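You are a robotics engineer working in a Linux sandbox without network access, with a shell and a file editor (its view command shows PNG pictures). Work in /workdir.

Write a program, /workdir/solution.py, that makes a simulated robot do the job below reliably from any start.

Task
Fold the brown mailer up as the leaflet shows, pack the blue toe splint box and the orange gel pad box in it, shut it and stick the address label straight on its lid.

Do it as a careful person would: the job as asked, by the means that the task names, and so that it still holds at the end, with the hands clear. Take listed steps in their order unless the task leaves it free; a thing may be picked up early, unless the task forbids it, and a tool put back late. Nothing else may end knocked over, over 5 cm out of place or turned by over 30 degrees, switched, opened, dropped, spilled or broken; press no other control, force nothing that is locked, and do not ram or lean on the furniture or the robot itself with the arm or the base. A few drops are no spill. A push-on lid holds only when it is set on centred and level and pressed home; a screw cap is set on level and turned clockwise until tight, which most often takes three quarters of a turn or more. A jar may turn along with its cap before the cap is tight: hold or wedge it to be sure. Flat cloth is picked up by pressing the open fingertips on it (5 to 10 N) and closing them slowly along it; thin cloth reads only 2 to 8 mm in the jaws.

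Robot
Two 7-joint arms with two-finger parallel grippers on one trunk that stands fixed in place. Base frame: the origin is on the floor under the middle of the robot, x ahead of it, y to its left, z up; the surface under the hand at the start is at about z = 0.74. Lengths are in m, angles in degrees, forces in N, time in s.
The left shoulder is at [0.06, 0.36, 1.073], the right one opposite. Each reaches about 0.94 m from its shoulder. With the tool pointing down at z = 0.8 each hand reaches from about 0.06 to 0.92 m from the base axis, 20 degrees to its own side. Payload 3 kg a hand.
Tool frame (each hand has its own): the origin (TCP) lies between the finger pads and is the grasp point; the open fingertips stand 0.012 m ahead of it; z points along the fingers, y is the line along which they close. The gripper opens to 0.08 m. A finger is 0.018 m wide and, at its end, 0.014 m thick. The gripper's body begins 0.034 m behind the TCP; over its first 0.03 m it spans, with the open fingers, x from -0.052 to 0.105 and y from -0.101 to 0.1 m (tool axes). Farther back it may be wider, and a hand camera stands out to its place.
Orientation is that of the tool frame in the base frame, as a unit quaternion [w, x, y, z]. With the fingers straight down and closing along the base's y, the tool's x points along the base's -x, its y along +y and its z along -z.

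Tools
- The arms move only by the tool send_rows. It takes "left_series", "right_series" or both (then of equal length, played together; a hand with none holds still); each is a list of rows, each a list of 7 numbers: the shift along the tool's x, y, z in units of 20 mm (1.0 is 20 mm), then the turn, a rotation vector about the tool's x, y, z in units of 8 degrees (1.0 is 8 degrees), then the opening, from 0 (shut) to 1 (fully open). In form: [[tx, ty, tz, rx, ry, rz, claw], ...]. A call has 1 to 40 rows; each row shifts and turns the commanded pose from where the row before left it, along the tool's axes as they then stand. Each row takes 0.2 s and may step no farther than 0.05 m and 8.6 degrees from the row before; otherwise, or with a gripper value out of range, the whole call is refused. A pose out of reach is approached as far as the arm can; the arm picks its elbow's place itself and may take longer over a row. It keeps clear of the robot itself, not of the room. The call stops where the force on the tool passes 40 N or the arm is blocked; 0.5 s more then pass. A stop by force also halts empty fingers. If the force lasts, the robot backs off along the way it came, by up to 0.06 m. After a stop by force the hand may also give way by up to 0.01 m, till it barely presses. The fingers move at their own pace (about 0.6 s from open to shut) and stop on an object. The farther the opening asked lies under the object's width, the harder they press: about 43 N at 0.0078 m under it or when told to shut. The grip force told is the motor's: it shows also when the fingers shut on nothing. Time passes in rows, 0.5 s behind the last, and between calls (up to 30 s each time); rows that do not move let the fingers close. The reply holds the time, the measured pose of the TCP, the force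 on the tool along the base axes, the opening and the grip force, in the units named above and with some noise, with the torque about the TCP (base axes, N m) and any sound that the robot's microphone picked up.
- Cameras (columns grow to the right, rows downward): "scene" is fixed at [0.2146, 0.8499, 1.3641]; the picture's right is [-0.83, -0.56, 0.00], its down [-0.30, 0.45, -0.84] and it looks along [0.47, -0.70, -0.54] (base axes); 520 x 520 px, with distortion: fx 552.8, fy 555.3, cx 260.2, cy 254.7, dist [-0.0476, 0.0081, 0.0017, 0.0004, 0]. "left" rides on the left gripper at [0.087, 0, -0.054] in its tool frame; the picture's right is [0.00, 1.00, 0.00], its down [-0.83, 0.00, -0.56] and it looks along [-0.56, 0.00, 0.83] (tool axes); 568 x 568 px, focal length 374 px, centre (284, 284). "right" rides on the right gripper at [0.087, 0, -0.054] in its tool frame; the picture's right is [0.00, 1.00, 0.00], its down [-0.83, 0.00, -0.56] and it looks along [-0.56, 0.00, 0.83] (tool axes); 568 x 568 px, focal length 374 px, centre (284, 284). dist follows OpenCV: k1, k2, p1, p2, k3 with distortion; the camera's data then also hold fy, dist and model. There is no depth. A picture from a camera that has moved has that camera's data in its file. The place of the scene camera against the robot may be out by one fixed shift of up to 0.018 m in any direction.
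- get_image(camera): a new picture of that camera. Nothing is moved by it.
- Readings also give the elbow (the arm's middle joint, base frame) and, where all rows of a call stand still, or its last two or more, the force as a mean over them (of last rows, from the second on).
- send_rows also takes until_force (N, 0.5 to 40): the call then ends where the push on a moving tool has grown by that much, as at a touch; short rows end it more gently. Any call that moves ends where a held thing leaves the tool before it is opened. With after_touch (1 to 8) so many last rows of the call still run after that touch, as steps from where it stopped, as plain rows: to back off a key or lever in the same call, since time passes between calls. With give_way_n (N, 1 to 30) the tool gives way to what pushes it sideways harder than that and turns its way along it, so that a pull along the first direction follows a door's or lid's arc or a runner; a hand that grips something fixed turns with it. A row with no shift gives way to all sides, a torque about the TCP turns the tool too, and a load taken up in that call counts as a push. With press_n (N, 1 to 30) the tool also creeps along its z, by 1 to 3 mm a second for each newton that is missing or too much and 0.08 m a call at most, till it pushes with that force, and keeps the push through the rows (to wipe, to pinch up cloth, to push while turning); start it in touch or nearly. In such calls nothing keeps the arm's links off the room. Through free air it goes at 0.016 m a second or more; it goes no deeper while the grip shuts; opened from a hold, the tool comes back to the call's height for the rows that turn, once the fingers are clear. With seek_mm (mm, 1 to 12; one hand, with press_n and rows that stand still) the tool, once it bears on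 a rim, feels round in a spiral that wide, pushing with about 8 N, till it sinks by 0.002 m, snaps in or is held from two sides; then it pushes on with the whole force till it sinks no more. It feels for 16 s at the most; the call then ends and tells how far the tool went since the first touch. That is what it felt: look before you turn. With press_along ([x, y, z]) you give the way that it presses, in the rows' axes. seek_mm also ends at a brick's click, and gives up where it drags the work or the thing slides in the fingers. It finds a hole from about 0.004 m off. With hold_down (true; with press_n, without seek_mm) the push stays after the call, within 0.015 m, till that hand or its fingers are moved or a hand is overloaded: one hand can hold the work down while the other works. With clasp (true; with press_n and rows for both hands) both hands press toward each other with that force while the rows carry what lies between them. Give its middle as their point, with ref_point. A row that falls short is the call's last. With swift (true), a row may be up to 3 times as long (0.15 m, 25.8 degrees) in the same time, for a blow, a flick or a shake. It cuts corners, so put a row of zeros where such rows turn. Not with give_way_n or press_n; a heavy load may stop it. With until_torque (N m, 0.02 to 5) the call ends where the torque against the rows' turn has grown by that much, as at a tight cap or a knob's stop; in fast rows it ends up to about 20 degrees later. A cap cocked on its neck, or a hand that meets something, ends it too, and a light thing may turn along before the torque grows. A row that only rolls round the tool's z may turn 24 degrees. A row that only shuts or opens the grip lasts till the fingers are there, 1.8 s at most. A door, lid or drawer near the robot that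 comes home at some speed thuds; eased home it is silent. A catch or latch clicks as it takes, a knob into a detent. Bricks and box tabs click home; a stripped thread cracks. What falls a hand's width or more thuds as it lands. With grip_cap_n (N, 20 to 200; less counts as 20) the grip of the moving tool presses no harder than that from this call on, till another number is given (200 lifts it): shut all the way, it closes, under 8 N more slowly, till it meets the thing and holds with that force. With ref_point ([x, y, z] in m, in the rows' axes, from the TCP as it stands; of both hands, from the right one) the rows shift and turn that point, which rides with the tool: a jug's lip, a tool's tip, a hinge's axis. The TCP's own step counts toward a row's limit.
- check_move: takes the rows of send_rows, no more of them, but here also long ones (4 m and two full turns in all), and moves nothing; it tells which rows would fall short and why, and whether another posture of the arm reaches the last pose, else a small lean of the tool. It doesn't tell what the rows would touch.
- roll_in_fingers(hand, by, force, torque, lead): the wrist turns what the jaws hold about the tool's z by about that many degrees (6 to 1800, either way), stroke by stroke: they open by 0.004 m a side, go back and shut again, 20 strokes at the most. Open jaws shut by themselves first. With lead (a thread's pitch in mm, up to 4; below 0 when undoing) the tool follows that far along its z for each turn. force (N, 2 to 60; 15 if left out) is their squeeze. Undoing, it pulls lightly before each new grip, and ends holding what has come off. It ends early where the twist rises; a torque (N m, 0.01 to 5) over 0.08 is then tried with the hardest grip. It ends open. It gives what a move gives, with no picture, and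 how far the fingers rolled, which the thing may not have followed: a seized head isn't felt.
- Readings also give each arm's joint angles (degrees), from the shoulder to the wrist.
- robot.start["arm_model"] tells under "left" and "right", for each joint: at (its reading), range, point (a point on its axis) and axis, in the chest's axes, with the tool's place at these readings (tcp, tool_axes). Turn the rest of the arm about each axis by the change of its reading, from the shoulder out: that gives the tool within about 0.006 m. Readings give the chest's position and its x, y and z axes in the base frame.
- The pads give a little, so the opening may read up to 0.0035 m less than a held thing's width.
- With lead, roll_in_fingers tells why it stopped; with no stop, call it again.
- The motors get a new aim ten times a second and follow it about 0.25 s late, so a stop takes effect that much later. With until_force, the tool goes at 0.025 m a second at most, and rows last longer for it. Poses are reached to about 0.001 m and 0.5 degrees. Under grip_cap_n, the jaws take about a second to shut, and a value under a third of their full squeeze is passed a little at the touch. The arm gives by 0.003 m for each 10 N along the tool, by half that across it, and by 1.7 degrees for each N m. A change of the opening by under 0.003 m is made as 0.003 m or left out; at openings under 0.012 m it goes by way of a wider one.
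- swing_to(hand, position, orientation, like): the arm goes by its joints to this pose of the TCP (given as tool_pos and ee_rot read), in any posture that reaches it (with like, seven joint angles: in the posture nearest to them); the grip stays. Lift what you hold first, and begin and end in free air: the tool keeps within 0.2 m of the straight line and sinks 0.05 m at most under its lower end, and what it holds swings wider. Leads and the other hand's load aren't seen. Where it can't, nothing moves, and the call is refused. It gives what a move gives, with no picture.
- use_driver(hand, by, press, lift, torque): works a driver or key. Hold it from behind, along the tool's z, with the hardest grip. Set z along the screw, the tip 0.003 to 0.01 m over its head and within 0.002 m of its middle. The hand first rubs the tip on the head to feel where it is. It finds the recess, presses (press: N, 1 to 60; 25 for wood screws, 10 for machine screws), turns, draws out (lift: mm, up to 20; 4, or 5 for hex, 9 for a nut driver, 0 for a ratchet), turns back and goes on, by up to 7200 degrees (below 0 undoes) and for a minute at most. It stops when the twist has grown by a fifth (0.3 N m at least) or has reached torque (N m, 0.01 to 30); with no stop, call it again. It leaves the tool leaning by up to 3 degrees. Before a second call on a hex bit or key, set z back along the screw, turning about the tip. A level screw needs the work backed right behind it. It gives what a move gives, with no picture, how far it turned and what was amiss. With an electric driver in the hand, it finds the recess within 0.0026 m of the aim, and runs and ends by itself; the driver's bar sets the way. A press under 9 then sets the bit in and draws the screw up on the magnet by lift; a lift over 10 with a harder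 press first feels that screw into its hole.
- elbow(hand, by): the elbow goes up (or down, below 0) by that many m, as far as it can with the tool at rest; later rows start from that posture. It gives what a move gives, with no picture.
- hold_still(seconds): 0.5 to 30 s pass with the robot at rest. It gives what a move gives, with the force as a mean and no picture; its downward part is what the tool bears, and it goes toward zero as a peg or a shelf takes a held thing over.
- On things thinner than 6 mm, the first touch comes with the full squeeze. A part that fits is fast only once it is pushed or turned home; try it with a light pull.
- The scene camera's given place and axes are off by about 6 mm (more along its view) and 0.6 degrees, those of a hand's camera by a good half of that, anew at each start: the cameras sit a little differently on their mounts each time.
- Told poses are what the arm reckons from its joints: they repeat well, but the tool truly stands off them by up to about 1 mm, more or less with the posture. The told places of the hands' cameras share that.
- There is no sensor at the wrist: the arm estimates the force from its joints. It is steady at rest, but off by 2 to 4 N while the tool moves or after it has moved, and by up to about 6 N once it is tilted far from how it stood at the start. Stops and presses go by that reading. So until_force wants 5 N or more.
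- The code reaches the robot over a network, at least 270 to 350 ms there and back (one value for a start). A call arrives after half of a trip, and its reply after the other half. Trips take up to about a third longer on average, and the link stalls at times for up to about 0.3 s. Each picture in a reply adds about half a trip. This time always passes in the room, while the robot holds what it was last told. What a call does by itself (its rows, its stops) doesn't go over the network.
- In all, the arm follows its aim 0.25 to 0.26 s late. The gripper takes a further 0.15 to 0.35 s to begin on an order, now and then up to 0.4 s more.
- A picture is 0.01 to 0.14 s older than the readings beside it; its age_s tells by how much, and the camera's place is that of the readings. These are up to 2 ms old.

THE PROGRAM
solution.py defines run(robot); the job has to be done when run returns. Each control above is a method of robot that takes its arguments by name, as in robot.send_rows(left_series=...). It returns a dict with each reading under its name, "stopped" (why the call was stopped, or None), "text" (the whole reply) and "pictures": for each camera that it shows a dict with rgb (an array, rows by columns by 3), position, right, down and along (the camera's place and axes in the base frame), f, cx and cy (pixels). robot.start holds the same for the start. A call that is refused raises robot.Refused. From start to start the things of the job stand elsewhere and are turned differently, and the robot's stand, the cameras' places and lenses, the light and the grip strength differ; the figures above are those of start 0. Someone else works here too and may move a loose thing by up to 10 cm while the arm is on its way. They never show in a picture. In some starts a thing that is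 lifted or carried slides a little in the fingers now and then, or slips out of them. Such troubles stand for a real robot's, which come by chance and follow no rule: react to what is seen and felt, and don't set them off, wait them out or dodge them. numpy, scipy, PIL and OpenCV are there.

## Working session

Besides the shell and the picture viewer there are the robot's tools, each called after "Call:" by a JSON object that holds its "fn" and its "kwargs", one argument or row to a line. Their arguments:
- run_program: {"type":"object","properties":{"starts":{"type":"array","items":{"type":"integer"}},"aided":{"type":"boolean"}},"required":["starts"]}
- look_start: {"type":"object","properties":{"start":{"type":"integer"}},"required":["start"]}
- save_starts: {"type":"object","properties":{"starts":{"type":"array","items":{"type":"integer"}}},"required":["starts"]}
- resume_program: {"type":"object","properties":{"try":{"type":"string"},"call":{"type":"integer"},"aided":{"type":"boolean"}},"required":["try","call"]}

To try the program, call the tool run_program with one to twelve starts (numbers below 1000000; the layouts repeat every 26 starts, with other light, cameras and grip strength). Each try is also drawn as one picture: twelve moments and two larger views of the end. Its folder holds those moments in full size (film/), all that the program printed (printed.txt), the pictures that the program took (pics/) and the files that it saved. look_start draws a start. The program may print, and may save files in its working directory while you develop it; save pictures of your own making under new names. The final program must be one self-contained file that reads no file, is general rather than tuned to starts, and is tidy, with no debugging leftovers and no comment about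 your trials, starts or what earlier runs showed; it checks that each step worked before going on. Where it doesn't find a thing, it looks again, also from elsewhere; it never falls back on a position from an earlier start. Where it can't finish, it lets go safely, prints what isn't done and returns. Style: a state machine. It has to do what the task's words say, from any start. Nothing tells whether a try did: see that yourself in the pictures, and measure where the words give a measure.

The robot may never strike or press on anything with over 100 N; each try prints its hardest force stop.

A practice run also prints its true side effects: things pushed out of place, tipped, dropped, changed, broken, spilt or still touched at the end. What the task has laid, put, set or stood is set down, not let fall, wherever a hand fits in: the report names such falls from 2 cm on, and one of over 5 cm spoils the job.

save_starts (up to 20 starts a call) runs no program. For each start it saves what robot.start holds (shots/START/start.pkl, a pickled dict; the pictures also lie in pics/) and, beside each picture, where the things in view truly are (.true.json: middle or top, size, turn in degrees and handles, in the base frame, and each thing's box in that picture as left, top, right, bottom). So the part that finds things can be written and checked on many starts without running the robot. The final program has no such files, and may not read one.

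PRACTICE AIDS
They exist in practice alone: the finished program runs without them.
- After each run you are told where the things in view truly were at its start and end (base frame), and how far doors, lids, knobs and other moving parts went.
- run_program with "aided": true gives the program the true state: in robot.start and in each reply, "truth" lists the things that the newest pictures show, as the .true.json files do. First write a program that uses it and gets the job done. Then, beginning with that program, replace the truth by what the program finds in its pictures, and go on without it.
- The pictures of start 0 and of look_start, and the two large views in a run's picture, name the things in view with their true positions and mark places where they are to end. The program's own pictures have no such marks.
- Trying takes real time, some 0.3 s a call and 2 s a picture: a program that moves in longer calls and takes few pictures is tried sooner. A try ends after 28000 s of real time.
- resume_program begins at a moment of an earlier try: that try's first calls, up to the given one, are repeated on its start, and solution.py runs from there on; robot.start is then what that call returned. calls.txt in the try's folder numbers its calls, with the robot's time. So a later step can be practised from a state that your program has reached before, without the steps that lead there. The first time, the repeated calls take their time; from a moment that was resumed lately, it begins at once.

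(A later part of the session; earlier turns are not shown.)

Call:
{"fn": "run_program", "kwargs": {
  "starts": [41626,43083,44438,45586,46835,48553,49750,51313,52302,53811,54904,56205],
  "aided": false
}}

```text
start 41626: the program ran to its end; ended at 986 s after 423 calls; force stops 0; side effects: none; picture: runs/114_start41626/film.png
truly, at the start (base frame, m): brown mailer middle [0.694, 0.113, 0.741], turned 80.0 degrees; blue toe splint box middle [0.656, 0.538, 0.749], turned -137.0 degrees; brown mailer inside top [0.69, 0.114, 0.743], turned 80.0 degrees; orange gel pad box middle [0.532, 0.385, 0.748], turned 79.0 degrees; address label middle [0.759, -0.125, 0.815], turned -103.0 degrees; brown mailer right lid wing middle [0.542, 0.246, 0.741], turned to 0.0 degrees (shut 90.0, open 0.0); brown mailer left wall top middle [0.666, -0.042, 0.741], turned to 0.0 degrees (shut 90.0, open 0.0); brown mailer tuck flap middle [0.444, 0.158, 0.741], turned to -0.0 degrees (shut 90.0, open 0.0); brown mailer left inner wall middle [0.661, -0.075, 0.741], turned to 0.0 degrees (shut 90.0, open 0.0); brown mailer left outer wall middle [0.672, -0.009, 0.741], turned to -0.0 degrees (shut 90.0, open 0.0); label feeder middle [0.801, -0.135, 0.777], turned -103.0 degrees; brown mailer left front ear middle [0.758, -0.015, 0.741], turned to -0.0 degrees (shut 90.0, open 0.0); brown mailer left back ear middle [0.59, 0.015, 0.741], turned to 0.0 degrees (shut 90.0, open 0.0); brown mailer lid middle [0.524, 0.144, 0.741], turned to -0.0 degrees (shut 90.0, open 0.0); brown mailer right back ear middle [0.63, 0.241, 0.741], turned to 0.0 degrees (shut 90.0, open 0.0); brown mailer front wall middle [0.78, 0.098, 0.741], turned to 0.0 degrees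 (shut 90.0, open 0.0)
truly, at the end (base frame, m): address label middle [0.526, 0.099, 0.802], turned 0.0 degrees; brown mailer front wall middle [0.526, 0.04, 0.772], turned to 89.3 degrees (shut 90.0, open 0.0); brown mailer tuck flap middle [0.526, 0.043, 0.771], turned to 88.3 degrees (shut 90.0, open 0.0); brown mailer lid middle [0.526, 0.098, 0.8], turned to 91.3 degrees (shut 90.0, open 0.0); brown mailer left wall top middle [0.436, 0.097, 0.803], turned to 88.9 degrees (shut 90.0, open 0.0); brown mailer right wall top middle [0.616, 0.097, 0.803], turned to 85.9 degrees (shut 90.0, open 0.0); brown mailer left lid wing middle [0.444, 0.098, 0.778], turned to 89.0 degrees (shut 90.0, open 0.0); brown mailer right lid wing middle [0.608, 0.098, 0.778], turned to 89.0 degrees (shut 90.0, open 0.0); brown mailer left inner wall middle [0.44, 0.097, 0.773], turned to 90.4 degrees (shut 90.0, open 0.0); brown mailer right inner wall middle [0.612, 0.097, 0.773], turned to 93.4 degrees (shut 90.0, open 0.0); brown mailer left outer wall middle [0.433, 0.097, 0.772], turned to 89.5 degrees (shut 90.0, open 0.0); brown mailer right outer wall middle [0.62, 0.097, 0.772], turned to 89.6 degrees (shut 90.0, open 0.0); brown mailer back wall middle [0.526, 0.153, 0.772], turned to 91.1 degrees (shut 90.0, open 0.0); label feeder middle [0.801, -0.135, 0.777], turned -103.0 degrees
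truly, parts that move: brown mailer right lid wing turns from 90 (shut) to 0 (open) degrees: 0 at the start, 0 to 149 on the way, 89 at the end; brown mailer left wall top turns from 90 (shut) to 0 (open) degrees: 0 at the start, 0 to 99.2 on the way, 88.9 at the end; brown mailer tuck flap turns from 90 (shut) to 0 (open) degrees: -0 at the start, -0 to 161.1 on the way, 88.3 at the end; brown mailer left inner wall turns from 90 (shut) to 0 (open) degrees: 0 at the start, 0 to 106.1 on the way, 90.4 at the end; brown mailer left outer wall turns from 90 (shut) to 0 (open) degrees: -0 at the start, -0.4 to 90.4 on the way, 89.5 at the end; brown mailer left front ear turns from 90 (shut) to 0 (open) degrees: -0 at the start, -0 to 148.6 on the way, 89.5 at the end; brown mailer left back ear turns from 90 (shut) to 0 (open) degrees: 0 at the start, -72.7 to 134.7 on the way, 89.5 at the end; brown mailer lid turns from 90 (shut) to 0 (open) degrees: -0 at the start, -114 to 91.4 on the way, 91.3 at the end
The mailer is packed, shut and labelled.

start 43083: the program ran to its end; ended at 1039 s after 442 calls; force stops 0; side effects: none; picture: runs/114_start43083/film.png
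truly, at the start (base frame, m): brown mailer middle [0.643, 0.233, 0.741], turned -163.0 degrees; blue toe splint box middle [0.581, 0.517, 0.749], turned -83.0 degrees; brown mailer inside top [0.644, 0.229, 0.743], turned -163.0 degrees; orange gel pad box middle [0.679, 0.519, 0.748], turned -63.0 degrees; address label middle [0.515, -0.281, 0.815], turned -116.0 degrees; brown mailer tuck flap middle [0.718, -0.01, 0.741], turned to -0.0 degrees (shut 90.0, open 0.0); brown mailer right lid wing middle [0.594, 0.037, 0.741], turned to 0.0 degrees (shut 90.0, open 0.0); brown mailer lid middle [0.694, 0.068, 0.741], turned to -0.0 degrees (shut 90.0, open 0.0); brown mailer right front ear middle [0.508, 0.281, 0.741], turned to -0.0 degrees (shut 90.0, open 0.0); brown mailer right back ear middle [0.559, 0.117, 0.741], turned to 0.0 degrees (shut 90.0, open 0.0); brown mailer left lid wing middle [0.794, 0.098, 0.741], turned to 0.0 degrees (shut 90.0, open 0.0); brown mailer back wall middle [0.669, 0.15, 0.741], turned to -0.0 degrees (shut 90.0, open 0.0); brown mailer front wall middle [0.617, 0.316, 0.741], turned to 0.0 degrees (shut 90.0, open 0.0); label feeder middle [0.554, -0.3, 0.777], turned -116.0 degrees; brown mailer right outer wall middle [0.525, 0.196, 0.741], turned to -0.0 degrees (shut 90.0, open 0.0); brown mailer right wall top middle [0.492, 0.186, 0.741], turned to 0.0 degrees (shut 90.0, open 0.0)
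truly, at the end (base frame, m): address label middle [0.525, 0.099, 0.802], turned 0.0 degrees; brown mailer front wall middle [0.525, 0.04, 0.772], turned to 89.3 degrees (shut 90.0, open 0.0); brown mailer tuck flap middle [0.525, 0.043, 0.771], turned to 88.2 degrees (shut 90.0, open 0.0); brown mailer lid middle [0.525, 0.098, 0.8], turned to 91.3 degrees (shut 90.0, open 0.0); brown mailer right wall top middle [0.616, 0.097, 0.803], turned to 86.2 degrees (shut 90.0, open 0.0); brown mailer left wall top middle [0.435, 0.097, 0.803], turned to 88.5 degrees (shut 90.0, open 0.0); brown mailer right lid wing middle [0.608, 0.098, 0.778], turned to 89.0 degrees (shut 90.0, open 0.0); brown mailer left lid wing middle [0.443, 0.098, 0.778], turned to 89.0 degrees (shut 90.0, open 0.0); brown mailer right inner wall middle [0.612, 0.097, 0.773], turned to 93.2 degrees (shut 90.0, open 0.0); brown mailer left inner wall middle [0.439, 0.097, 0.773], turned to 90.8 degrees (shut 90.0, open 0.0); brown mailer right outer wall middle [0.619, 0.097, 0.772], turned to 89.6 degrees (shut 90.0, open 0.0); brown mailer left outer wall middle [0.432, 0.097, 0.772], turned to 89.5 degrees (shut 90.0, open 0.0); brown mailer back wall middle [0.525, 0.153, 0.772], turned to 91.1 degrees (shut 90.0, open 0.0); label feeder middle [0.554, -0.3, 0.777], turned -116.0 degrees
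truly, parts that move: brown mailer tuck flap turns from 90 (shut) to 0 (open) degrees: -0 at the start, -0 to 162.2 on the way, 88.2 at the end; brown mailer right lid wing turns from 90 (shut) to 0 (open) degrees: 0 at the start, 0 to 149.5 on the way, 89 at the end; brown mailer lid turns from 90 (shut) to 0 (open) degrees: -0 at the start, -113.6 to 91.4 on the way, 91.3 at the end; brown mailer right front ear turns from 90 (shut) to 0 (open) degrees: -0 at the start, -0 to 146.5 on the way, 89.5 at the end; brown mailer right back ear turns from 90 (shut) to 0 (open) degrees: 0 at the start, -72.5 to 140.8 on the way, 89.5 at the end; brown mailer left lid wing turns from 90 (shut) to 0 (open) degrees: 0 at the start, 0 to 148.8 on the way, 89 at the end; brown mailer back wall turns from 90 (shut) to 0 (open) degrees: -0 at the start, -0.1 to 159.1 on the way, 91.1 at the end; brown mailer front wall turns from 90 (shut) to 0 (open) degrees: 0 at the start, 0 to 131.2 on the way, 89.3 at the end
Could not pack the gel pad box: the orange box slipped out of the fingers.
The mailer is packed, shut and labelled.

start 44438: the program ran to its end; ended at 1069 s after 484 calls; force stops 0; side effects: none; picture: runs/114_start44438/film.png
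truly, at the start (base frame, m): brown mailer middle [0.572, -0.092, 0.741], turned -81.0 degrees; blue toe splint box middle [0.551, 0.206, 0.749], turned -96.0 degrees; brown mailer inside top [0.576, -0.091, 0.743], turned -81.0 degrees; orange gel pad box middle [0.777, 0.248, 0.748], turned 157.0 degrees; address label middle [0.65, -0.422, 0.815], turned -107.0 degrees; brown mailer left inner wall middle [0.543, 0.097, 0.741], turned to 0.0 degrees (shut 90.0, open 0.0); brown mailer left wall top middle [0.548, 0.064, 0.741], turned to 0.0 degrees (shut 90.0, open 0.0); brown mailer left outer wall middle [0.553, 0.031, 0.741], turned to -0.0 degrees (shut 90.0, open 0.0); brown mailer right front ear middle [0.506, -0.219, 0.741], turned to -0.0 degrees (shut 90.0, open 0.0); brown mailer left back ear middle [0.639, 0.035, 0.741], turned to 0.0 degrees (shut 90.0, open 0.0); brown mailer right inner wall middle [0.602, -0.281, 0.741], turned to 0.0 degrees (shut 90.0, open 0.0); brown mailer right wall top middle [0.597, -0.248, 0.741], turned to 0.0 degrees (shut 90.0, open 0.0); brown mailer right outer wall middle [0.592, -0.214, 0.741], turned to -0.0 degrees (shut 90.0, open 0.0); brown mailer left lid wing middle [0.727, 0.038, 0.741], turned to 0.0 degrees (shut 90.0, open 0.0); brown mailer left front ear middle [0.47, 0.008, 0.741], turned to -0.0 degrees (shut 90.0, open 0.0); label feeder middle [0.691, -0.434, 0.777], turned -107.0 degrees
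truly, at the end (base frame, m): brown mailer middle [0.574, 0.095, 0.741], turned 1.0 degrees; address label middle [0.572, 0.098, 0.802], turned 2.0 degrees; brown mailer front wall middle [0.574, 0.039, 0.772], turned to 89.2 degrees (shut 90.0, open 0.0); brown mailer tuck flap middle [0.574, 0.042, 0.771], turned to 88.3 degrees (shut 90.0, open 0.0); brown mailer lid middle [0.574, 0.096, 0.8], turned to 91.3 degrees (shut 90.0, open 0.0); brown mailer left wall top middle [0.483, 0.094, 0.803], turned to 89.1 degrees (shut 90.0, open 0.0); brown mailer right wall top middle [0.664, 0.097, 0.803], turned to 85.9 degrees (shut 90.0, open 0.0); brown mailer left lid wing middle [0.491, 0.095, 0.778], turned to 89.0 degrees (shut 90.0, open 0.0); brown mailer right lid wing middle [0.656, 0.097, 0.778], turned to 89.0 degrees (shut 90.0, open 0.0); brown mailer left inner wall middle [0.487, 0.094, 0.773], turned to 90.2 degrees (shut 90.0, open 0.0); brown mailer right inner wall middle [0.66, 0.097, 0.773], turned to 93.4 degrees (shut 90.0, open 0.0); brown mailer left outer wall middle [0.48, 0.094, 0.772], turned to 89.5 degrees (shut 90.0, open 0.0); brown mailer right outer wall middle [0.667, 0.097, 0.772], turned to 89.6 degrees (shut 90.0, open 0.0); brown mailer back wall middle [0.573, 0.151, 0.772], turned to 91.2 degrees (shut 90.0, open 0.0)
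truly, parts that move: brown mailer left inner wall turns from 90 (shut) to 0 (open) degrees: 0 at the start, 0 to 105.5 on the way, 90.2 at the end; brown mailer left wall top turns from 90 (shut) to 0 (open) degrees: 0 at the start, 0 to 99.1 on the way, 89.1 at the end; brown mailer left outer wall turns from 90 (shut) to 0 (open) degrees: -0 at the start, -0.4 to 90.4 on the way, 89.5 at the end; brown mailer right front ear turns from 90 (shut) to 0 (open) degrees: -0 at the start, -0 to 149.8 on the way, 89.5 at the end; brown mailer left back ear turns from 90 (shut) to 0 (open) degrees: 0 at the start, -70.9 to 135.4 on the way, 89.5 at the end; brown mailer right inner wall turns from 90 (shut) to 0 (open) degrees: 0 at the start, 0 to 120.5 on the way, 93.4 at the end; brown mailer right wall top turns from 90 (shut) to 0 (open) degrees: 0 at the start, 0 to 88.6 on the way, 85.9 at the end; brown mailer right outer wall turns from 90 (shut) to 0 (open) degrees: -0 at the start, -0 to 90.5 on the way, 89.6 at the end
The mailer is packed, shut and labelled.

start 45586: the program ran to its end; ended at 1047 s after 443 calls; force stops 0; side effects: none; picture: runs/114_start45586/film.png
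truly, at the start (base frame, m): brown mailer middle [0.62, 0.112, 0.741], turned -167.0 degrees; blue toe splint box middle [0.563, 0.429, 0.749], turned 107.0 degrees; brown mailer inside top [0.621, 0.108, 0.743], turned -167.0 degrees; orange gel pad box middle [0.801, 0.29, 0.748], turned 56.0 degrees; address label middle [0.601, -0.273, 0.815], turned -103.0 degrees; brown mailer right front ear middle [0.489, 0.17, 0.741], turned to -0.0 degrees (shut 90.0, open 0.0); brown mailer right lid wing middle [0.556, -0.08, 0.741], turned to 0.0 degrees (shut 90.0, open 0.0); brown mailer front wall middle [0.6, 0.197, 0.741], turned to 0.0 degrees (shut 90.0, open 0.0); label feeder middle [0.643, -0.282, 0.777], turned -103.0 degrees; brown mailer tuck flap middle [0.676, -0.136, 0.741], turned to -0.0 degrees (shut 90.0, open 0.0); brown mailer lid middle [0.658, -0.056, 0.741], turned to -0.0 degrees (shut 90.0, open 0.0); brown mailer right back ear middle [0.527, 0.003, 0.741], turned to 0.0 degrees (shut 90.0, open 0.0); brown mailer back wall middle [0.639, 0.027, 0.741], turned to -0.0 degrees (shut 90.0, open 0.0); brown mailer left front ear middle [0.713, 0.221, 0.741], turned to -0.0 degrees (shut 90.0, open 0.0); brown mailer right outer wall middle [0.499, 0.085, 0.741], turned to -0.0 degrees (shut 90.0, open 0.0); brown mailer right wall top middle [0.466, 0.077, 0.741], turned to -0.0 degrees (shut 90.0, open 0.0)
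truly, at the end (base frame, m): brown mailer middle [0.571, 0.095, 0.741], turned 1.0 degrees; address label middle [0.569, 0.096, 0.802], turned 1.0 degrees; brown mailer front wall middle [0.572, 0.038, 0.772], turned to 89.3 degrees (shut 90.0, open 0.0); brown mailer tuck flap middle [0.572, 0.041, 0.771], turned to 88.2 degrees (shut 90.0, open 0.0); brown mailer lid middle [0.571, 0.096, 0.8], turned to 91.3 degrees (shut 90.0, open 0.0); brown mailer left wall top middle [0.48, 0.094, 0.803], turned to 88.3 degrees (shut 90.0, open 0.0); brown mailer right wall top middle [0.661, 0.097, 0.803], turned to 86.0 degrees (shut 90.0, open 0.0); brown mailer left lid wing middle [0.488, 0.095, 0.778], turned to 89.0 degrees (shut 90.0, open 0.0); brown mailer right lid wing middle [0.653, 0.097, 0.778], turned to 89.0 degrees (shut 90.0, open 0.0); brown mailer left inner wall middle [0.484, 0.094, 0.773], turned to 91.0 degrees (shut 90.0, open 0.0); brown mailer left outer wall middle [0.477, 0.094, 0.772], turned to 89.5 degrees (shut 90.0, open 0.0); brown mailer right inner wall middle [0.657, 0.097, 0.773], turned to 93.3 degrees (shut 90.0, open 0.0); brown mailer right outer wall middle [0.664, 0.097, 0.772], turned to 89.6 degrees (shut 90.0, open 0.0); brown mailer back wall middle [0.57, 0.151, 0.772], turned to 91.1 degrees (shut 90.0, open 0.0); label feeder middle [0.643, -0.282, 0.777], turned -103.0 degrees
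truly, parts that move: brown mailer right front ear turns from 90 (shut) to 0 (open) degrees: -0 at the start, -0 to 151 on the way, 89.5 at the end; brown mailer right lid wing turns from 90 (shut) to 0 (open) degrees: 0 at the start, 0 to 148 on the way, 89 at the end; brown mailer front wall turns from 90 (shut) to 0 (open) degrees: 0 at the start, 0 to 132.4 on the way, 89.3 at the end; brown mailer tuck flap turns from 90 (shut) to 0 (open) degrees: -0 at the start, -0 to 159.7 on the way, 88.2 at the end; brown mailer lid turns from 90 (shut) to 0 (open) degrees: -0 at the start, -113.5 to 91.4 on the way, 91.3 at the end; brown mailer right back ear turns from 90 (shut) to 0 (open) degrees: 0 at the start, -69.5 to 133.9 on the way, 89.5 at the end; brown mailer back wall turns from 90 (shut) to 0 (open) degrees: -0 at the start, -0 to 158.2 on the way, 91.1 at the end; brown mailer left front ear turns from 90 (shut) to 0 (open) degrees: -0 at the start, -0 to 147.9 on the way, 89.5 at the end
The mailer is packed, shut and labelled.

start 46835: the program ran to its end; ended at 1074 s after 459 calls; force stops 0; side effects: none; picture: runs/114_start46835/film.png
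truly, at the start (base frame, m): brown mailer middle [0.536, 0.162, 0.741], turned -81.0 degrees; blue toe splint box middle [0.604, 0.457, 0.749], turned 46.0 degrees; brown mailer inside top [0.54, 0.163, 0.743], turned -81.0 degrees; orange gel pad box middle [0.804, 0.395, 0.748], turned 15.0 degrees; address label middle [0.719, -0.194, 0.815], turned -58.0 degrees; brown mailer left inner wall middle [0.507, 0.351, 0.741], turned to 0.0 degrees (shut 90.0, open 0.0); brown mailer right inner wall middle [0.565, -0.027, 0.741], turned to 0.0 degrees (shut 90.0, open 0.0); brown mailer left wall top middle [0.512, 0.318, 0.741], turned to 0.0 degrees (shut 90.0, open 0.0); brown mailer right wall top middle [0.56, 0.006, 0.741], turned to 0.0 degrees (shut 90.0, open 0.0); brown mailer right front ear middle [0.469, 0.036, 0.741], turned to -0.0 degrees (shut 90.0, open 0.0); brown mailer right outer wall middle [0.555, 0.04, 0.741], turned to -0.0 degrees (shut 90.0, open 0.0); brown mailer left outer wall middle [0.517, 0.285, 0.741], turned to -0.0 degrees (shut 90.0, open 0.0); brown mailer left front ear middle [0.434, 0.263, 0.741], turned to -0.0 degrees (shut 90.0, open 0.0); brown mailer left back ear middle [0.603, 0.289, 0.741], turned to 0.0 degrees (shut 90.0, open 0.0); brown mailer right back ear middle [0.638, 0.062, 0.741], turned to 0.0 degrees (shut 90.0, open 0.0); brown mailer front wall middle [0.45, 0.149, 0.741], turned to 0.0 degrees (shut 90.0, open 0.0)
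truly, at the end (base frame, m): address label middle [0.528, 0.099, 0.802], turned 0.0 degrees; brown mailer front wall middle [0.528, 0.041, 0.772], turned to 89.3 degrees (shut 90.0, open 0.0); brown mailer tuck flap middle [0.528, 0.044, 0.771], turned to 88.2 degrees (shut 90.0, open 0.0); brown mailer lid middle [0.528, 0.098, 0.8], turned to 91.4 degrees (shut 90.0, open 0.0); brown mailer left wall top middle [0.437, 0.097, 0.803], turned to 88.4 degrees (shut 90.0, open 0.0); brown mailer right wall top middle [0.618, 0.098, 0.803], turned to 86.0 degrees (shut 90.0, open 0.0); brown mailer left lid wing middle [0.445, 0.098, 0.778], turned to 89.0 degrees (shut 90.0, open 0.0); brown mailer right lid wing middle [0.61, 0.099, 0.778], turned to 89.0 degrees (shut 90.0, open 0.0); brown mailer left inner wall middle [0.441, 0.097, 0.773], turned to 90.9 degrees (shut 90.0, open 0.0); brown mailer right inner wall middle [0.614, 0.098, 0.773], turned to 93.3 degrees (shut 90.0, open 0.0); brown mailer left outer wall middle [0.434, 0.097, 0.772], turned to 89.5 degrees (shut 90.0, open 0.0); brown mailer right outer wall middle [0.621, 0.098, 0.772], turned to 89.6 degrees (shut 90.0, open 0.0); brown mailer back wall middle [0.527, 0.154, 0.772], turned to 91.0 degrees (shut 90.0, open 0.0); label feeder middle [0.755, -0.172, 0.777], turned -58.0 degrees
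truly, parts that move: brown mailer left inner wall turns from 90 (shut) to 0 (open) degrees: 0 at the start, 0 to 107.2 on the way, 90.9 at the end; brown mailer right inner wall turns from 90 (shut) to 0 (open) degrees: 0 at the start, 0 to 119.9 on the way, 93.3 at the end; brown mailer left wall top turns from 90 (shut) to 0 (open) degrees: 0 at the start, 0 to 98.7 on the way, 88.4 at the end; brown mailer right wall top turns from 90 (shut) to 0 (open) degrees: 0 at the start, 0 to 88.6 on the way, 86 at the end; brown mailer right front ear turns from 90 (shut) to 0 (open) degrees: -0 at the start, -0.1 to 148.4 on the way, 89.5 at the end; brown mailer right outer wall turns from 90 (shut) to 0 (open) degrees: -0 at the start, -0 to 90.5 on the way, 89.6 at the end; brown mailer left outer wall turns from 90 (shut) to 0 (open) degrees: -0 at the start, -0.9 to 90.4 on the way, 89.5 at the end; brown mailer left front ear turns from 90 (shut) to 0 (open) degrees: -0 at the start, -0 to 151.9 on the way, 89.5 at the end
The mailer is packed, shut and labelled.

start 48553: the program ran to its end; ended at 973 s after 415 calls; force stops 0; side effects: none; picture: runs/114_start48553/film.png
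truly, at the start (base frame, m): brown mailer middle [0.574, 0.065, 0.741], turned 86.0 degrees; blue toe splint box middle [0.659, 0.559, 0.749], turned 75.0 degrees; brown mailer inside top [0.57, 0.065, 0.743], turned 86.0 degrees; orange gel pad box middle [0.675, 0.332, 0.748], turned -163.0 degrees; address label middle [0.742, -0.239, 0.815], turned -105.0 degrees; label feeder middle [0.784, -0.25, 0.777], turned -105.0 degrees; brown mailer left inner wall middle [0.562, -0.126, 0.741], turned to 0.0 degrees (shut 90.0, open 0.0); brown mailer left front ear middle [0.652, -0.055, 0.741], turned to -0.0 degrees (shut 90.0, open 0.0); brown mailer left wall top middle [0.564, -0.093, 0.741], turned to 0.0 degrees (shut 90.0, open 0.0); brown mailer left outer wall middle [0.566, -0.059, 0.741], turned to -0.0 degrees (shut 90.0, open 0.0); brown mailer right lid wing middle [0.407, 0.18, 0.741], turned to 0.0 degrees (shut 90.0, open 0.0); brown mailer right back ear middle [0.495, 0.185, 0.741], turned to 0.0 degrees (shut 90.0, open 0.0); brown mailer right inner wall middle [0.585, 0.256, 0.741], turned to 0.0 degrees (shut 90.0, open 0.0); brown mailer left back ear middle [0.481, -0.044, 0.741], turned to 0.0 degrees (shut 90.0, open 0.0); brown mailer front wall middle [0.66, 0.06, 0.741], turned to 0.0 degrees (shut 90.0, open 0.0); brown mailer right wall top middle [0.583, 0.223, 0.741], turned to 0.0 degrees (shut 90.0, open 0.0)
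truly, at the end (base frame, m): brown mailer middle [0.528, 0.095, 0.741], turned 0.0 degrees; address label middle [0.529, 0.097, 0.802], turned 0.0 degrees; brown mailer front wall middle [0.528, 0.038, 0.772], turned to 89.2 degrees (shut 90.0, open 0.0); brown mailer tuck flap middle [0.528, 0.041, 0.771], turned to 88.4 degrees (shut 90.0, open 0.0); brown mailer lid middle [0.528, 0.095, 0.8], turned to 91.2 degrees (shut 90.0, open 0.0); brown mailer right wall top middle [0.618, 0.095, 0.803], turned to 86.0 degrees (shut 90.0, open 0.0); brown mailer left wall top middle [0.438, 0.095, 0.803], turned to 89.4 degrees (shut 90.0, open 0.0); brown mailer left lid wing middle [0.445, 0.096, 0.778], turned to 89.0 degrees (shut 90.0, open 0.0); brown mailer right lid wing middle [0.61, 0.096, 0.778], turned to 89.0 degrees (shut 90.0, open 0.0); brown mailer right inner wall middle [0.614, 0.095, 0.773], turned to 93.3 degrees (shut 90.0, open 0.0); brown mailer left inner wall middle [0.441, 0.095, 0.773], turned to 89.9 degrees (shut 90.0, open 0.0); brown mailer left outer wall middle [0.434, 0.095, 0.772], turned to 89.5 degrees (shut 90.0, open 0.0); brown mailer right outer wall middle [0.621, 0.095, 0.772], turned to 89.6 degrees (shut 90.0, open 0.0); brown mailer back wall middle [0.528, 0.151, 0.772], turned to 91.2 degrees (shut 90.0, open 0.0); label feeder middle [0.784, -0.25, 0.777], turned -105.0 degrees
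truly, parts that move: brown mailer left inner wall turns from 90 (shut) to 0 (open) degrees: 0 at the start, 0 to 111.5 on the way, 89.9 at the end; brown mailer left front ear turns from 90 (shut) to 0 (open) degrees: -0 at the start, -0 to 152.8 on the way, 89.5 at the end; brown mailer left wall top turns from 90 (shut) to 0 (open) degrees: 0 at the start, 0 to 98.6 on the way, 89.4 at the end; brown mailer left outer wall turns from 90 (shut) to 0 (open) degrees: -0 at the start, -0.4 to 90.4 on the way, 89.5 at the end; brown mailer right lid wing turns from 90 (shut) to 0 (open) degrees: 0 at the start, 0 to 149 on the way, 89 at the end; brown mailer right back ear turns from 90 (shut) to 0 (open) degrees: 0 at the start, -72.2 to 137.9 on the way, 89.5 at the end; brown mailer right inner wall turns from 90 (shut) to 0 (open) degrees: 0 at the start, 0 to 118.3 on the way, 93.3 at the end; brown mailer left back ear turns from 90 (shut) to 0 (open) degrees: 0 at the start, -72.2 to 136.8 on the way, 89.5 at the end
The mailer is packed, shut and labelled.

start 49750: the program ran to its end; ended at 1026 s after 457 calls; force stops 0; side effects: none; picture: runs/114_start49750/film.png
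truly, at the start (base frame, m): brown mailer middle [0.62, 0.03, 0.741], turned -56.0 degrees; blue toe splint box middle [0.496, 0.373, 0.749], turned 87.0 degrees; brown mailer inside top [0.624, 0.032, 0.743], turned -56.0 degrees; orange gel pad box middle [0.709, 0.339, 0.748], turned 144.0 degrees; address label middle [0.692, -0.341, 0.815], turned -65.0 degrees; brown mailer left lid wing middle [0.706, 0.213, 0.741], turned to 0.0 degrees (shut 90.0, open 0.0); brown mailer left back ear middle [0.627, 0.173, 0.741], turned to 0.0 degrees (shut 90.0, open 0.0); brown mailer left inner wall middle [0.514, 0.189, 0.741], turned to 0.0 degrees (shut 90.0, open 0.0); brown mailer right front ear middle [0.613, -0.113, 0.741], turned to -0.0 degrees (shut 90.0, open 0.0); brown mailer left wall top middle [0.532, 0.161, 0.741], turned to 0.0 degrees (shut 90.0, open 0.0); brown mailer left outer wall middle [0.551, 0.133, 0.741], turned to -0.0 degrees (shut 90.0, open 0.0); brown mailer front wall middle [0.548, -0.018, 0.741], turned to 0.0 degrees (shut 90.0, open 0.0); brown mailer right outer wall middle [0.689, -0.073, 0.741], turned to -0.0 degrees (shut 90.0, open 0.0); brown mailer right wall top middle [0.708, -0.101, 0.741], turned to 0.0 degrees (shut 90.0, open 0.0); brown mailer right inner wall middle [0.727, -0.129, 0.741], turned to 0.0 degrees (shut 90.0, open 0.0); label feeder middle [0.731, -0.323, 0.777], turned -65.0 degrees
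truly, at the end (base frame, m): address label middle [0.524, 0.092, 0.802], turned 1.0 degrees; brown mailer front wall middle [0.525, 0.034, 0.772], turned to 89.3 degrees (shut 90.0, open 0.0); brown mailer tuck flap middle [0.525, 0.037, 0.771], turned to 88.3 degrees (shut 90.0, open 0.0); brown mailer lid middle [0.524, 0.092, 0.8], turned to 91.3 degrees (shut 90.0, open 0.0); brown mailer left wall top middle [0.434, 0.09, 0.803], turned to 88.6 degrees (shut 90.0, open 0.0); brown mailer right wall top middle [0.614, 0.092, 0.803], turned to 86.0 degrees (shut 90.0, open 0.0); brown mailer left lid wing middle [0.442, 0.091, 0.778], turned to 89.0 degrees (shut 90.0, open 0.0); brown mailer right lid wing middle [0.607, 0.093, 0.778], turned to 89.0 degrees (shut 90.0, open 0.0); brown mailer left inner wall middle [0.438, 0.09, 0.773], turned to 90.8 degrees (shut 90.0, open 0.0); brown mailer right inner wall middle [0.611, 0.092, 0.773], turned to 93.3 degrees (shut 90.0, open 0.0); brown mailer left outer wall middle [0.431, 0.09, 0.772], turned to 89.5 degrees (shut 90.0, open 0.0); brown mailer right outer wall middle [0.618, 0.092, 0.772], turned to 89.6 degrees (shut 90.0, open 0.0); brown mailer back wall middle [0.523, 0.147, 0.772], turned to 91.1 degrees (shut 90.0, open 0.0); label feeder middle [0.73, -0.323, 0.777], turned -65.0 degrees
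truly, parts that move: brown mailer left lid wing turns from 90 (shut) to 0 (open) degrees: 0 at the start, 0 to 149.2 on the way, 89 at the end; brown mailer left back ear turns from 90 (shut) to 0 (open) degrees: 0 at the start, -71.4 to 127.8 on the way, 89.5 at the end; brown mailer left inner wall turns from 90 (shut) to 0 (open) degrees: 0 at the start, 0 to 107.1 on the way, 90.8 at the end; brown mailer right front ear turns from 90 (shut) to 0 (open) degrees: -0 at the start, -0 to 149 on the way, 89.5 at the end; brown mailer left wall top turns from 90 (shut) to 0 (open) degrees: 0 at the start, 0 to 99.2 on the way, 88.6 at the end; brown mailer left outer wall turns from 90 (shut) to 0 (open) degrees: -0 at the start, -0.4 to 90.4 on the way, 89.5 at the end; brown mailer front wall turns from 90 (shut) to 0 (open) degrees: 0 at the start, 0 to 131.4 on the way, 89.3 at the end; brown mailer right outer wall turns from 90 (shut) to 0 (open) degrees: -0 at the start, -0 to 90.5 on the way, 89.6 at the end
The mailer is packed, shut and labelled.

start 51313: the program ran to its end; ended at 1024 s after 455 calls; force stops 0; side effects: none; picture: runs/114_start51313/film.png
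truly, at the start (base frame, m): brown mailer middle [0.55, 0.105, 0.741], turned -106.0 degrees; blue toe splint box middle [0.657, 0.44, 0.749], turned 31.0 degrees; brown mailer inside top [0.554, 0.104, 0.743], turned -106.0 degrees; orange gel pad box middle [0.745, 0.303, 0.748], turned -149.0 degrees; address label middle [0.723, -0.256, 0.815], turned -107.0 degrees; brown mailer right back ear middle [0.6, -0.029, 0.741], turned to 0.0 degrees (shut 90.0, open 0.0); brown mailer right inner wall middle [0.496, -0.078, 0.741], turned to 0.0 degrees (shut 90.0, open 0.0); brown mailer right lid wing middle [0.687, -0.044, 0.741], turned to 0.0 degrees (shut 90.0, open 0.0); label feeder middle [0.764, -0.269, 0.777], turned -107.0 degrees; brown mailer right wall top middle [0.505, -0.046, 0.741], turned to 0.0 degrees (shut 90.0, open 0.0); brown mailer right outer wall middle [0.515, -0.014, 0.741], turned to -0.0 degrees (shut 90.0, open 0.0); brown mailer left front ear middle [0.5, 0.24, 0.741], turned to -0.0 degrees (shut 90.0, open 0.0); brown mailer lid middle [0.715, 0.057, 0.741], turned to -0.0 degrees (shut 90.0, open 0.0); brown mailer back wall middle [0.634, 0.081, 0.741], turned to -0.0 degrees (shut 90.0, open 0.0); brown mailer right front ear middle [0.435, 0.019, 0.741], turned to -0.0 degrees (shut 90.0, open 0.0); brown mailer left inner wall middle [0.604, 0.289, 0.741], turned to 0.0 degrees (shut 90.0, open 0.0)
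truly, at the end (base frame, m): address label middle [0.575, 0.1, 0.802], turned 0.0 degrees; brown mailer front wall middle [0.575, 0.041, 0.772], turned to 89.3 degrees (shut 90.0, open 0.0); brown mailer tuck flap middle [0.575, 0.044, 0.771], turned to 88.2 degrees (shut 90.0, open 0.0); brown mailer lid middle [0.575, 0.099, 0.8], turned to 91.3 degrees (shut 90.0, open 0.0); brown mailer left wall top middle [0.485, 0.098, 0.803], turned to 88.3 degrees (shut 90.0, open 0.0); brown mailer right wall top middle [0.665, 0.099, 0.803], turned to 85.8 degrees (shut 90.0, open 0.0); brown mailer left lid wing middle [0.493, 0.099, 0.778], turned to 89.0 degrees (shut 90.0, open 0.0); brown mailer right lid wing middle [0.657, 0.099, 0.778], turned to 89.0 degrees (shut 90.0, open 0.0); brown mailer left inner wall middle [0.489, 0.098, 0.773], turned to 91.0 degrees (shut 90.0, open 0.0); brown mailer right inner wall middle [0.661, 0.099, 0.773], turned to 93.5 degrees (shut 90.0, open 0.0); brown mailer left outer wall middle [0.482, 0.098, 0.772], turned to 89.5 degrees (shut 90.0, open 0.0); brown mailer right outer wall middle [0.669, 0.099, 0.772], turned to 89.6 degrees (shut 90.0, open 0.0); brown mailer back wall middle [0.575, 0.154, 0.772], turned to 91.1 degrees (shut 90.0, open 0.0); label feeder middle [0.764, -0.269, 0.777], turned -107.0 degrees
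truly, parts that move: brown mailer right back ear turns from 90 (shut) to 0 (open) degrees: 0 at the start, -72 to 139.3 on the way, 89.5 at the end; brown mailer right inner wall turns from 90 (shut) to 0 (open) degrees: 0 at the start, 0 to 115.9 on the way, 93.5 at the end; brown mailer right lid wing turns from 90 (shut) to 0 (open) degrees: 0 at the start, 0 to 149 on the way, 89 at the end; brown mailer right wall top turns from 90 (shut) to 0 (open) degrees: 0 at the start, 0 to 88.9 on the way, 85.8 at the end; brown mailer right outer wall turns from 90 (shut) to 0 (open) degrees: -0 at the start, -0 to 90.5 on the way, 89.6 at the end; brown mailer left front ear turns from 90 (shut) to 0 (open) degrees: -0 at the start, -0 to 149.6 on the way, 89.5 at the end; brown mailer lid turns from 90 (shut) to 0 (open) degrees: -0 at the start, -113.7 to 91.4 on the way, 91.3 at the end; brown mailer back wall turns from 90 (shut) to 0 (open) degrees: -0 at the start, -0.1 to 159 on the way, 91.1 at the end
The mailer is packed, shut and labelled.

start 52302: the program ran to its end; ended at 1116 s after 490 calls; force stops 0; side effects: none; picture: runs/114_start52302/film.png
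truly, at the start (base frame, m): brown mailer middle [0.646, 0.073, 0.741], turned 65.0 degrees; blue toe splint box middle [0.656, 0.367, 0.749], turned -115.0 degrees; brown mailer inside top [0.643, 0.074, 0.743], turned 65.0 degrees; orange gel pad box middle [0.847, 0.303, 0.748], turned 87.0 degrees; address label middle [0.787, -0.297, 0.815], turned -81.0 degrees; brown mailer right lid wing middle [0.534, 0.241, 0.741], turned to 0.0 degrees (shut 90.0, open 0.0); brown mailer right back ear middle [0.617, 0.213, 0.741], turned to 0.0 degrees (shut 90.0, open 0.0); brown mailer left front ear middle [0.675, -0.068, 0.741], turned to -0.0 degrees (shut 90.0, open 0.0); brown mailer left inner wall middle [0.566, -0.1, 0.741], turned to 0.0 degrees (shut 90.0, open 0.0); brown mailer left wall top middle [0.58, -0.07, 0.741], turned to 0.0 degrees (shut 90.0, open 0.0); brown mailer right inner wall middle [0.727, 0.246, 0.741], turned to 0.0 degrees (shut 90.0, open 0.0); label feeder middle [0.829, -0.291, 0.777], turned -81.0 degrees; brown mailer right wall top middle [0.713, 0.216, 0.741], turned to 0.0 degrees (shut 90.0, open 0.0); brown mailer left outer wall middle [0.594, -0.04, 0.741], turned to -0.0 degrees (shut 90.0, open 0.0); brown mailer right outer wall middle [0.699, 0.185, 0.741], turned to -0.0 degrees (shut 90.0, open 0.0); brown mailer lid middle [0.49, 0.146, 0.741], turned to -0.0 degrees (shut 90.0, open 0.0)
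truly, at the end (base frame, m): brown mailer middle [0.624, 0.093, 0.741], turned 1.0 degrees; address label middle [0.626, 0.094, 0.802], turned 1.0 degrees; brown mailer front wall middle [0.625, 0.036, 0.772], turned to 89.4 degrees (shut 90.0, open 0.0); brown mailer tuck flap middle [0.625, 0.039, 0.771], turned to 88.2 degrees (shut 90.0, open 0.0); brown mailer lid middle [0.624, 0.093, 0.8], turned to 91.4 degrees (shut 90.0, open 0.0); brown mailer left wall top middle [0.534, 0.091, 0.803], turned to 88.8 degrees (shut 90.0, open 0.0); brown mailer right wall top middle [0.714, 0.094, 0.803], turned to 86.2 degrees (shut 90.0, open 0.0); brown mailer left lid wing middle [0.542, 0.092, 0.778], turned to 89.0 degrees (shut 90.0, open 0.0); brown mailer right lid wing middle [0.706, 0.094, 0.778], turned to 89.0 degrees (shut 90.0, open 0.0); brown mailer left inner wall middle [0.538, 0.091, 0.773], turned to 90.6 degrees (shut 90.0, open 0.0); brown mailer left outer wall middle [0.531, 0.091, 0.772], turned to 89.5 degrees (shut 90.0, open 0.0); brown mailer right inner wall middle [0.711, 0.094, 0.773], turned to 93.1 degrees (shut 90.0, open 0.0); brown mailer right outer wall middle [0.718, 0.094, 0.772], turned to 89.6 degrees (shut 90.0, open 0.0); brown mailer back wall middle [0.623, 0.149, 0.772], turned to 91.0 degrees (shut 90.0, open 0.0); label feeder middle [0.829, -0.291, 0.777], turned -81.0 degrees
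truly, parts that move: brown mailer right lid wing turns from 90 (shut) to 0 (open) degrees: 0 at the start, 0 to 150.7 on the way, 89 at the end; brown mailer right back ear turns from 90 (shut) to 0 (open) degrees: 0 at the start, -70.2 to 131.8 on the way, 89.5 at the end; brown mailer left front ear turns from 90 (shut) to 0 (open) degrees: -0 at the start, -0 to 149.5 on the way, 89.5 at the end; brown mailer left inner wall turns from 90 (shut) to 0 (open) degrees: 0 at the start, 0 to 107.9 on the way, 90.6 at the end; brown mailer left wall top turns from 90 (shut) to 0 (open) degrees: 0 at the start, 0 to 98.9 on the way, 88.8 at the end; brown mailer right inner wall turns from 90 (shut) to 0 (open) degrees: 0 at the start, 0 to 122.4 on the way, 93.1 at the end; brown mailer right wall top turns from 90 (shut) to 0 (open) degrees: 0 at the start, 0 to 89.1 on the way, 86.2 at the end; brown mailer left outer wall turns from 90 (shut) to 0 (open) degrees: -0 at the start, -0.3 to 90.4 on the way, 89.5 at the end
Could not pack the toe splint box: the blue box has moved.
The mailer is packed, shut and labelled.

start 53811: the program ran to its end; ended at 1054 s after 482 calls; force stops 0; side effects: none; picture: runs/114_start53811/film.png
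truly, at the start (base frame, m): brown mailer middle [0.583, -0.057, 0.741], turned -25.0 degrees; blue toe splint box middle [0.596, 0.433, 0.749], turned 87.0 degrees; brown mailer inside top [0.585, -0.054, 0.743], turned -25.0 degrees; orange gel pad box middle [0.727, 0.37, 0.748], turned 132.0 degrees; address label middle [0.612, -0.317, 0.815], turned -84.0 degrees; brown mailer left lid wing middle [0.563, 0.144, 0.741], turned to 0.0 degrees (shut 90.0, open 0.0); brown mailer front wall middle [0.546, -0.136, 0.741], turned to 0.0 degrees (shut 90.0, open 0.0); brown mailer tuck flap middle [0.692, 0.172, 0.741], turned to -0.0 degrees (shut 90.0, open 0.0); label feeder middle [0.655, -0.313, 0.777], turned -84.0 degrees; brown mailer left back ear middle [0.516, 0.069, 0.741], turned to 0.0 degrees (shut 90.0, open 0.0); brown mailer right front ear middle [0.65, -0.184, 0.741], turned to -0.0 degrees (shut 90.0, open 0.0); brown mailer left front ear middle [0.442, -0.086, 0.741], turned to -0.0 degrees (shut 90.0, open 0.0); brown mailer lid middle [0.657, 0.099, 0.741], turned to -0.0 degrees (shut 90.0, open 0.0); brown mailer right outer wall middle [0.695, -0.11, 0.741], turned to -0.0 degrees (shut 90.0, open 0.0); brown mailer left outer wall middle [0.471, -0.004, 0.741], turned to -0.0 degrees (shut 90.0, open 0.0); brown mailer back wall middle [0.62, 0.021, 0.741], turned to -0.0 degrees (shut 90.0, open 0.0)
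truly, at the end (base frame, m): brown mailer middle [0.527, 0.097, 0.741], turned 0.0 degrees; address label middle [0.527, 0.098, 0.802], turned 1.0 degrees; brown mailer front wall middle [0.527, 0.04, 0.772], turned to 89.3 degrees (shut 90.0, open 0.0); brown mailer tuck flap middle [0.527, 0.043, 0.771], turned to 88.3 degrees (shut 90.0, open 0.0); brown mailer lid middle [0.527, 0.097, 0.8], turned to 91.3 degrees (shut 90.0, open 0.0); brown mailer left wall top middle [0.437, 0.097, 0.803], turned to 88.6 degrees (shut 90.0, open 0.0); brown mailer right wall top middle [0.617, 0.097, 0.803], turned to 86.0 degrees (shut 90.0, open 0.0); brown mailer left lid wing middle [0.445, 0.097, 0.778], turned to 89.0 degrees (shut 90.0, open 0.0); brown mailer right lid wing middle [0.609, 0.098, 0.778], turned to 89.0 degrees (shut 90.0, open 0.0); brown mailer left inner wall middle [0.441, 0.097, 0.773], turned to 90.7 degrees (shut 90.0, open 0.0); brown mailer right inner wall middle [0.613, 0.097, 0.773], turned to 93.3 degrees (shut 90.0, open 0.0); brown mailer left outer wall middle [0.433, 0.097, 0.772], turned to 89.5 degrees (shut 90.0, open 0.0); brown mailer right outer wall middle [0.62, 0.097, 0.772], turned to 89.6 degrees (shut 90.0, open 0.0); brown mailer back wall middle [0.527, 0.153, 0.772], turned to 91.1 degrees (shut 90.0, open 0.0); label feeder middle [0.655, -0.313, 0.777], turned -84.0 degrees
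truly, parts that move: brown mailer left lid wing turns from 90 (shut) to 0 (open) degrees: 0 at the start, 0 to 148.6 on the way, 89 at the end; brown mailer front wall turns from 90 (shut) to 0 (open) degrees: 0 at the start, 0 to 132.5 on the way, 89.3 at the end; brown mailer tuck flap turns from 90 (shut) to 0 (open) degrees: -0 at the start, -0 to 161.4 on the way, 88.3 at the end; brown mailer left back ear turns from 90 (shut) to 0 (open) degrees: 0 at the start, -72.8 to 140.9 on the way, 89.5 at the end; brown mailer right front ear turns from 90 (shut) to 0 (open) degrees: -0 at the start, -0 to 149.7 on the way, 89.5 at the end; brown mailer left front ear turns from 90 (shut) to 0 (open) degrees: -0 at the start, -0 to 148.6 on the way, 89.5 at the end; brown mailer lid turns from 90 (shut) to 0 (open) degrees: -0 at the start, -112.9 to 91.4 on the way, 91.3 at the end; brown mailer right outer wall turns from 90 (shut) to 0 (open) degrees: -0 at the start, -0 to 90.4 on the way, 89.6 at the end
Could not move the two boxes out of the way: the orange box has moved.
The mailer is packed, shut and labelled.

start 54904: the program ran to its end; ended at 1222 s after 585 calls; force stops 1, the hardest at 40 N; side effects: none; picture: runs/114_start54904/film.png
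truly, at the start (base frame, m): brown mailer middle [0.641, -0.143, 0.741], turned 27.0 degrees; blue toe splint box middle [0.525, 0.372, 0.749], turned 16.0 degrees; brown mailer inside top [0.639, -0.139, 0.743], turned 27.0 degrees; orange gel pad box middle [0.485, 0.219, 0.748], turned -16.0 degrees; address label middle [0.54, -0.392, 0.815], turned -81.0 degrees; brown mailer tuck flap middle [0.524, 0.083, 0.741], turned to -0.0 degrees (shut 90.0, open 0.0); brown mailer lid middle [0.561, 0.01, 0.741], turned to -0.0 degrees (shut 90.0, open 0.0); brown mailer right lid wing middle [0.654, 0.059, 0.741], turned to 0.0 degrees (shut 90.0, open 0.0); brown mailer left lid wing middle [0.469, -0.037, 0.741], turned to 0.0 degrees (shut 90.0, open 0.0); label feeder middle [0.582, -0.385, 0.777], turned -81.0 degrees; brown mailer left inner wall middle [0.472, -0.231, 0.741], turned to 0.0 degrees (shut 90.0, open 0.0); brown mailer left wall top middle [0.501, -0.216, 0.741], turned to 0.0 degrees (shut 90.0, open 0.0); brown mailer left outer wall middle [0.531, -0.2, 0.741], turned to -0.0 degrees (shut 90.0, open 0.0); brown mailer left front ear middle [0.579, -0.272, 0.741], turned to -0.0 degrees (shut 90.0, open 0.0); brown mailer back wall middle [0.601, -0.065, 0.741], turned to -0.0 degrees (shut 90.0, open 0.0); brown mailer left back ear middle [0.5, -0.12, 0.741], turned to 0.0 degrees (shut 90.0, open 0.0)
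truly, at the end (base frame, m): brown mailer middle [0.533, 0.087, 0.741], turned -1.0 degrees; address label middle [0.538, 0.086, 0.802], turned 5.0 degrees; brown mailer front wall middle [0.532, 0.03, 0.772], turned to 89.3 degrees (shut 90.0, open 0.0); brown mailer tuck flap middle [0.532, 0.033, 0.771], turned to 88.3 degrees (shut 90.0, open 0.0); brown mailer lid middle [0.533, 0.087, 0.8], turned to 91.3 degrees (shut 90.0, open 0.0); brown mailer right wall top middle [0.623, 0.085, 0.803], turned to 86.5 degrees (shut 90.0, open 0.0); brown mailer left wall top middle [0.442, 0.088, 0.803], turned to 89.8 degrees (shut 90.0, open 0.0); brown mailer right lid wing middle [0.615, 0.086, 0.778], turned to 89.0 degrees (shut 90.0, open 0.0); brown mailer left lid wing middle [0.45, 0.089, 0.778], turned to 89.0 degrees (shut 90.0, open 0.0); brown mailer right inner wall middle [0.619, 0.085, 0.773], turned to 92.9 degrees (shut 90.0, open 0.0); brown mailer right outer wall middle [0.626, 0.085, 0.772], turned to 89.6 degrees (shut 90.0, open 0.0); brown mailer left inner wall middle [0.446, 0.088, 0.773], turned to 89.5 degrees (shut 90.0, open 0.0); brown mailer left outer wall middle [0.439, 0.088, 0.772], turned to 89.5 degrees (shut 90.0, open 0.0); brown mailer back wall middle [0.533, 0.143, 0.772], turned to 91.1 degrees (shut 90.0, open 0.0); label feeder middle [0.582, -0.385, 0.777], turned -81.0 degrees
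truly, parts that move: brown mailer tuck flap turns from 90 (shut) to 0 (open) degrees: -0 at the start, -0 to 161.8 on the way, 88.3 at the end; brown mailer lid turns from 90 (shut) to 0 (open) degrees: -0 at the start, -113.4 to 91.4 on the way, 91.3 at the end; brown mailer right lid wing turns from 90 (shut) to 0 (open) degrees: 0 at the start, 0 to 149 on the way, 89 at the end; brown mailer left lid wing turns from 90 (shut) to 0 (open) degrees: 0 at the start, 0 to 149.6 on the way, 89 at the end; brown mailer left inner wall turns from 90 (shut) to 0 (open) degrees: 0 at the start, 0 to 102.2 on the way, 89.5 at the end; brown mailer left wall top turns from 90 (shut) to 0 (open) degrees: 0 at the start, 0 to 98.7 on the way, 89.8 at the end; brown mailer left outer wall turns from 90 (shut) to 0 (open) degrees: -0 at the start, -0.4 to 90.4 on the way, 89.5 at the end; brown mailer left front ear turns from 90 (shut) to 0 (open) degrees: -0 at the start, -0 to 149.9 on the way, 89.5 at the end
Could not lay the label on the lid: a hand was stopped by force.
Could not press the label down: the label is not straight.
Could not press the label down: the label is not straight.
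Could not press the label down: the label is not straight.
Could not press the label down: the label is not straight.
Not done: press the label down.

start 56205: the program ran to its end; ended at 988 s after 446 calls; force stops 0; side effects: none; picture: runs/114_start56205/film.png
truly, at the start (base frame, m): brown mailer middle [0.705, -0.021, 0.741], turned 61.0 degrees; blue toe splint box middle [0.586, 0.368, 0.749], turned -64.0 degrees; brown mailer inside top [0.702, -0.019, 0.743], turned 61.0 degrees; orange gel pad box middle [0.573, 0.247, 0.748], turned -170.0 degrees; address label middle [0.503, -0.411, 0.815], turned -51.0 degrees; brown mailer left inner wall middle [0.613, -0.188, 0.741], turned to 0.0 degrees (shut 90.0, open 0.0); brown mailer left wall top middle [0.629, -0.159, 0.741], turned to 0.0 degrees (shut 90.0, open 0.0); brown mailer left outer wall middle [0.645, -0.129, 0.741], turned to -0.0 degrees (shut 90.0, open 0.0); brown mailer left back ear middle [0.575, -0.08, 0.741], turned to 0.0 degrees (shut 90.0, open 0.0); label feeder middle [0.536, -0.383, 0.777], turned -51.0 degrees; brown mailer right lid wing middle [0.604, 0.154, 0.741], turned to 0.0 degrees (shut 90.0, open 0.0); brown mailer left front ear middle [0.725, -0.163, 0.741], turned to -0.0 degrees (shut 90.0, open 0.0); brown mailer left lid wing middle [0.503, -0.029, 0.741], turned to 0.0 degrees (shut 90.0, open 0.0); brown mailer right back ear middle [0.686, 0.121, 0.741], turned to 0.0 degrees (shut 90.0, open 0.0); brown mailer tuck flap middle [0.483, 0.102, 0.741], turned to -0.0 degrees (shut 90.0, open 0.0); brown mailer lid middle [0.554, 0.063, 0.741], turned to -0.0 degrees (shut 90.0, open 0.0)
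truly, at the end (base frame, m): brown mailer middle [0.524, 0.092, 0.741], turned 1.0 degrees; address label middle [0.524, 0.093, 0.802], turned 0.0 degrees; brown mailer front wall middle [0.525, 0.035, 0.772], turned to 89.2 degrees (shut 90.0, open 0.0); brown mailer tuck flap middle [0.525, 0.038, 0.771], turned to 88.3 degrees (shut 90.0, open 0.0); brown mailer lid middle [0.524, 0.093, 0.8], turned to 91.3 degrees (shut 90.0, open 0.0); brown mailer left wall top middle [0.434, 0.091, 0.803], turned to 88.4 degrees (shut 90.0, open 0.0); brown mailer right wall top middle [0.614, 0.093, 0.803], turned to 86.1 degrees (shut 90.0, open 0.0); brown mailer left lid wing middle [0.442, 0.092, 0.778], turned to 89.0 degrees (shut 90.0, open 0.0); brown mailer right lid wing middle [0.607, 0.094, 0.778], turned to 89.0 degrees (shut 90.0, open 0.0); brown mailer left inner wall middle [0.438, 0.091, 0.773], turned to 90.9 degrees (shut 90.0, open 0.0); brown mailer right inner wall middle [0.611, 0.093, 0.773], turned to 93.2 degrees (shut 90.0, open 0.0); brown mailer left outer wall middle [0.431, 0.091, 0.772], turned to 89.5 degrees (shut 90.0, open 0.0); brown mailer right outer wall middle [0.618, 0.093, 0.772], turned to 89.6 degrees (shut 90.0, open 0.0); brown mailer back wall middle [0.524, 0.148, 0.772], turned to 91.1 degrees (shut 90.0, open 0.0); label feeder middle [0.536, -0.383, 0.777], turned -51.0 degrees
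truly, parts that move: brown mailer left inner wall turns from 90 (shut) to 0 (open) degrees: 0 at the start, 0 to 109.1 on the way, 90.9 at the end; brown mailer left wall top turns from 90 (shut) to 0 (open) degrees: 0 at the start, 0 to 98.8 on the way, 88.4 at the end; brown mailer left outer wall turns from 90 (shut) to 0 (open) degrees: -0 at the start, -0.3 to 90.4 on the way, 89.5 at the end; brown mailer left back ear turns from 90 (shut) to 0 (open) degrees: 0 at the start, -71.3 to 134.1 on the way, 89.5 at the end; brown mailer right lid wing turns from 90 (shut) to 0 (open) degrees: 0 at the start, 0 to 149.1 on the way, 89 at the end; brown mailer left front ear turns from 90 (shut) to 0 (open) degrees: -0 at the start, -0 to 148 on the way, 89.5 at the end; brown mailer left lid wing turns from 90 (shut) to 0 (open) degrees: 0 at the start, 0 to 148.4 on the way, 89 at the end; brown mailer right back ear turns from 90 (shut) to 0 (open) degrees: 0 at the start, -71.3 to 138 on the way, 89.5 at the end
The mailer is packed, shut and labelled.
```

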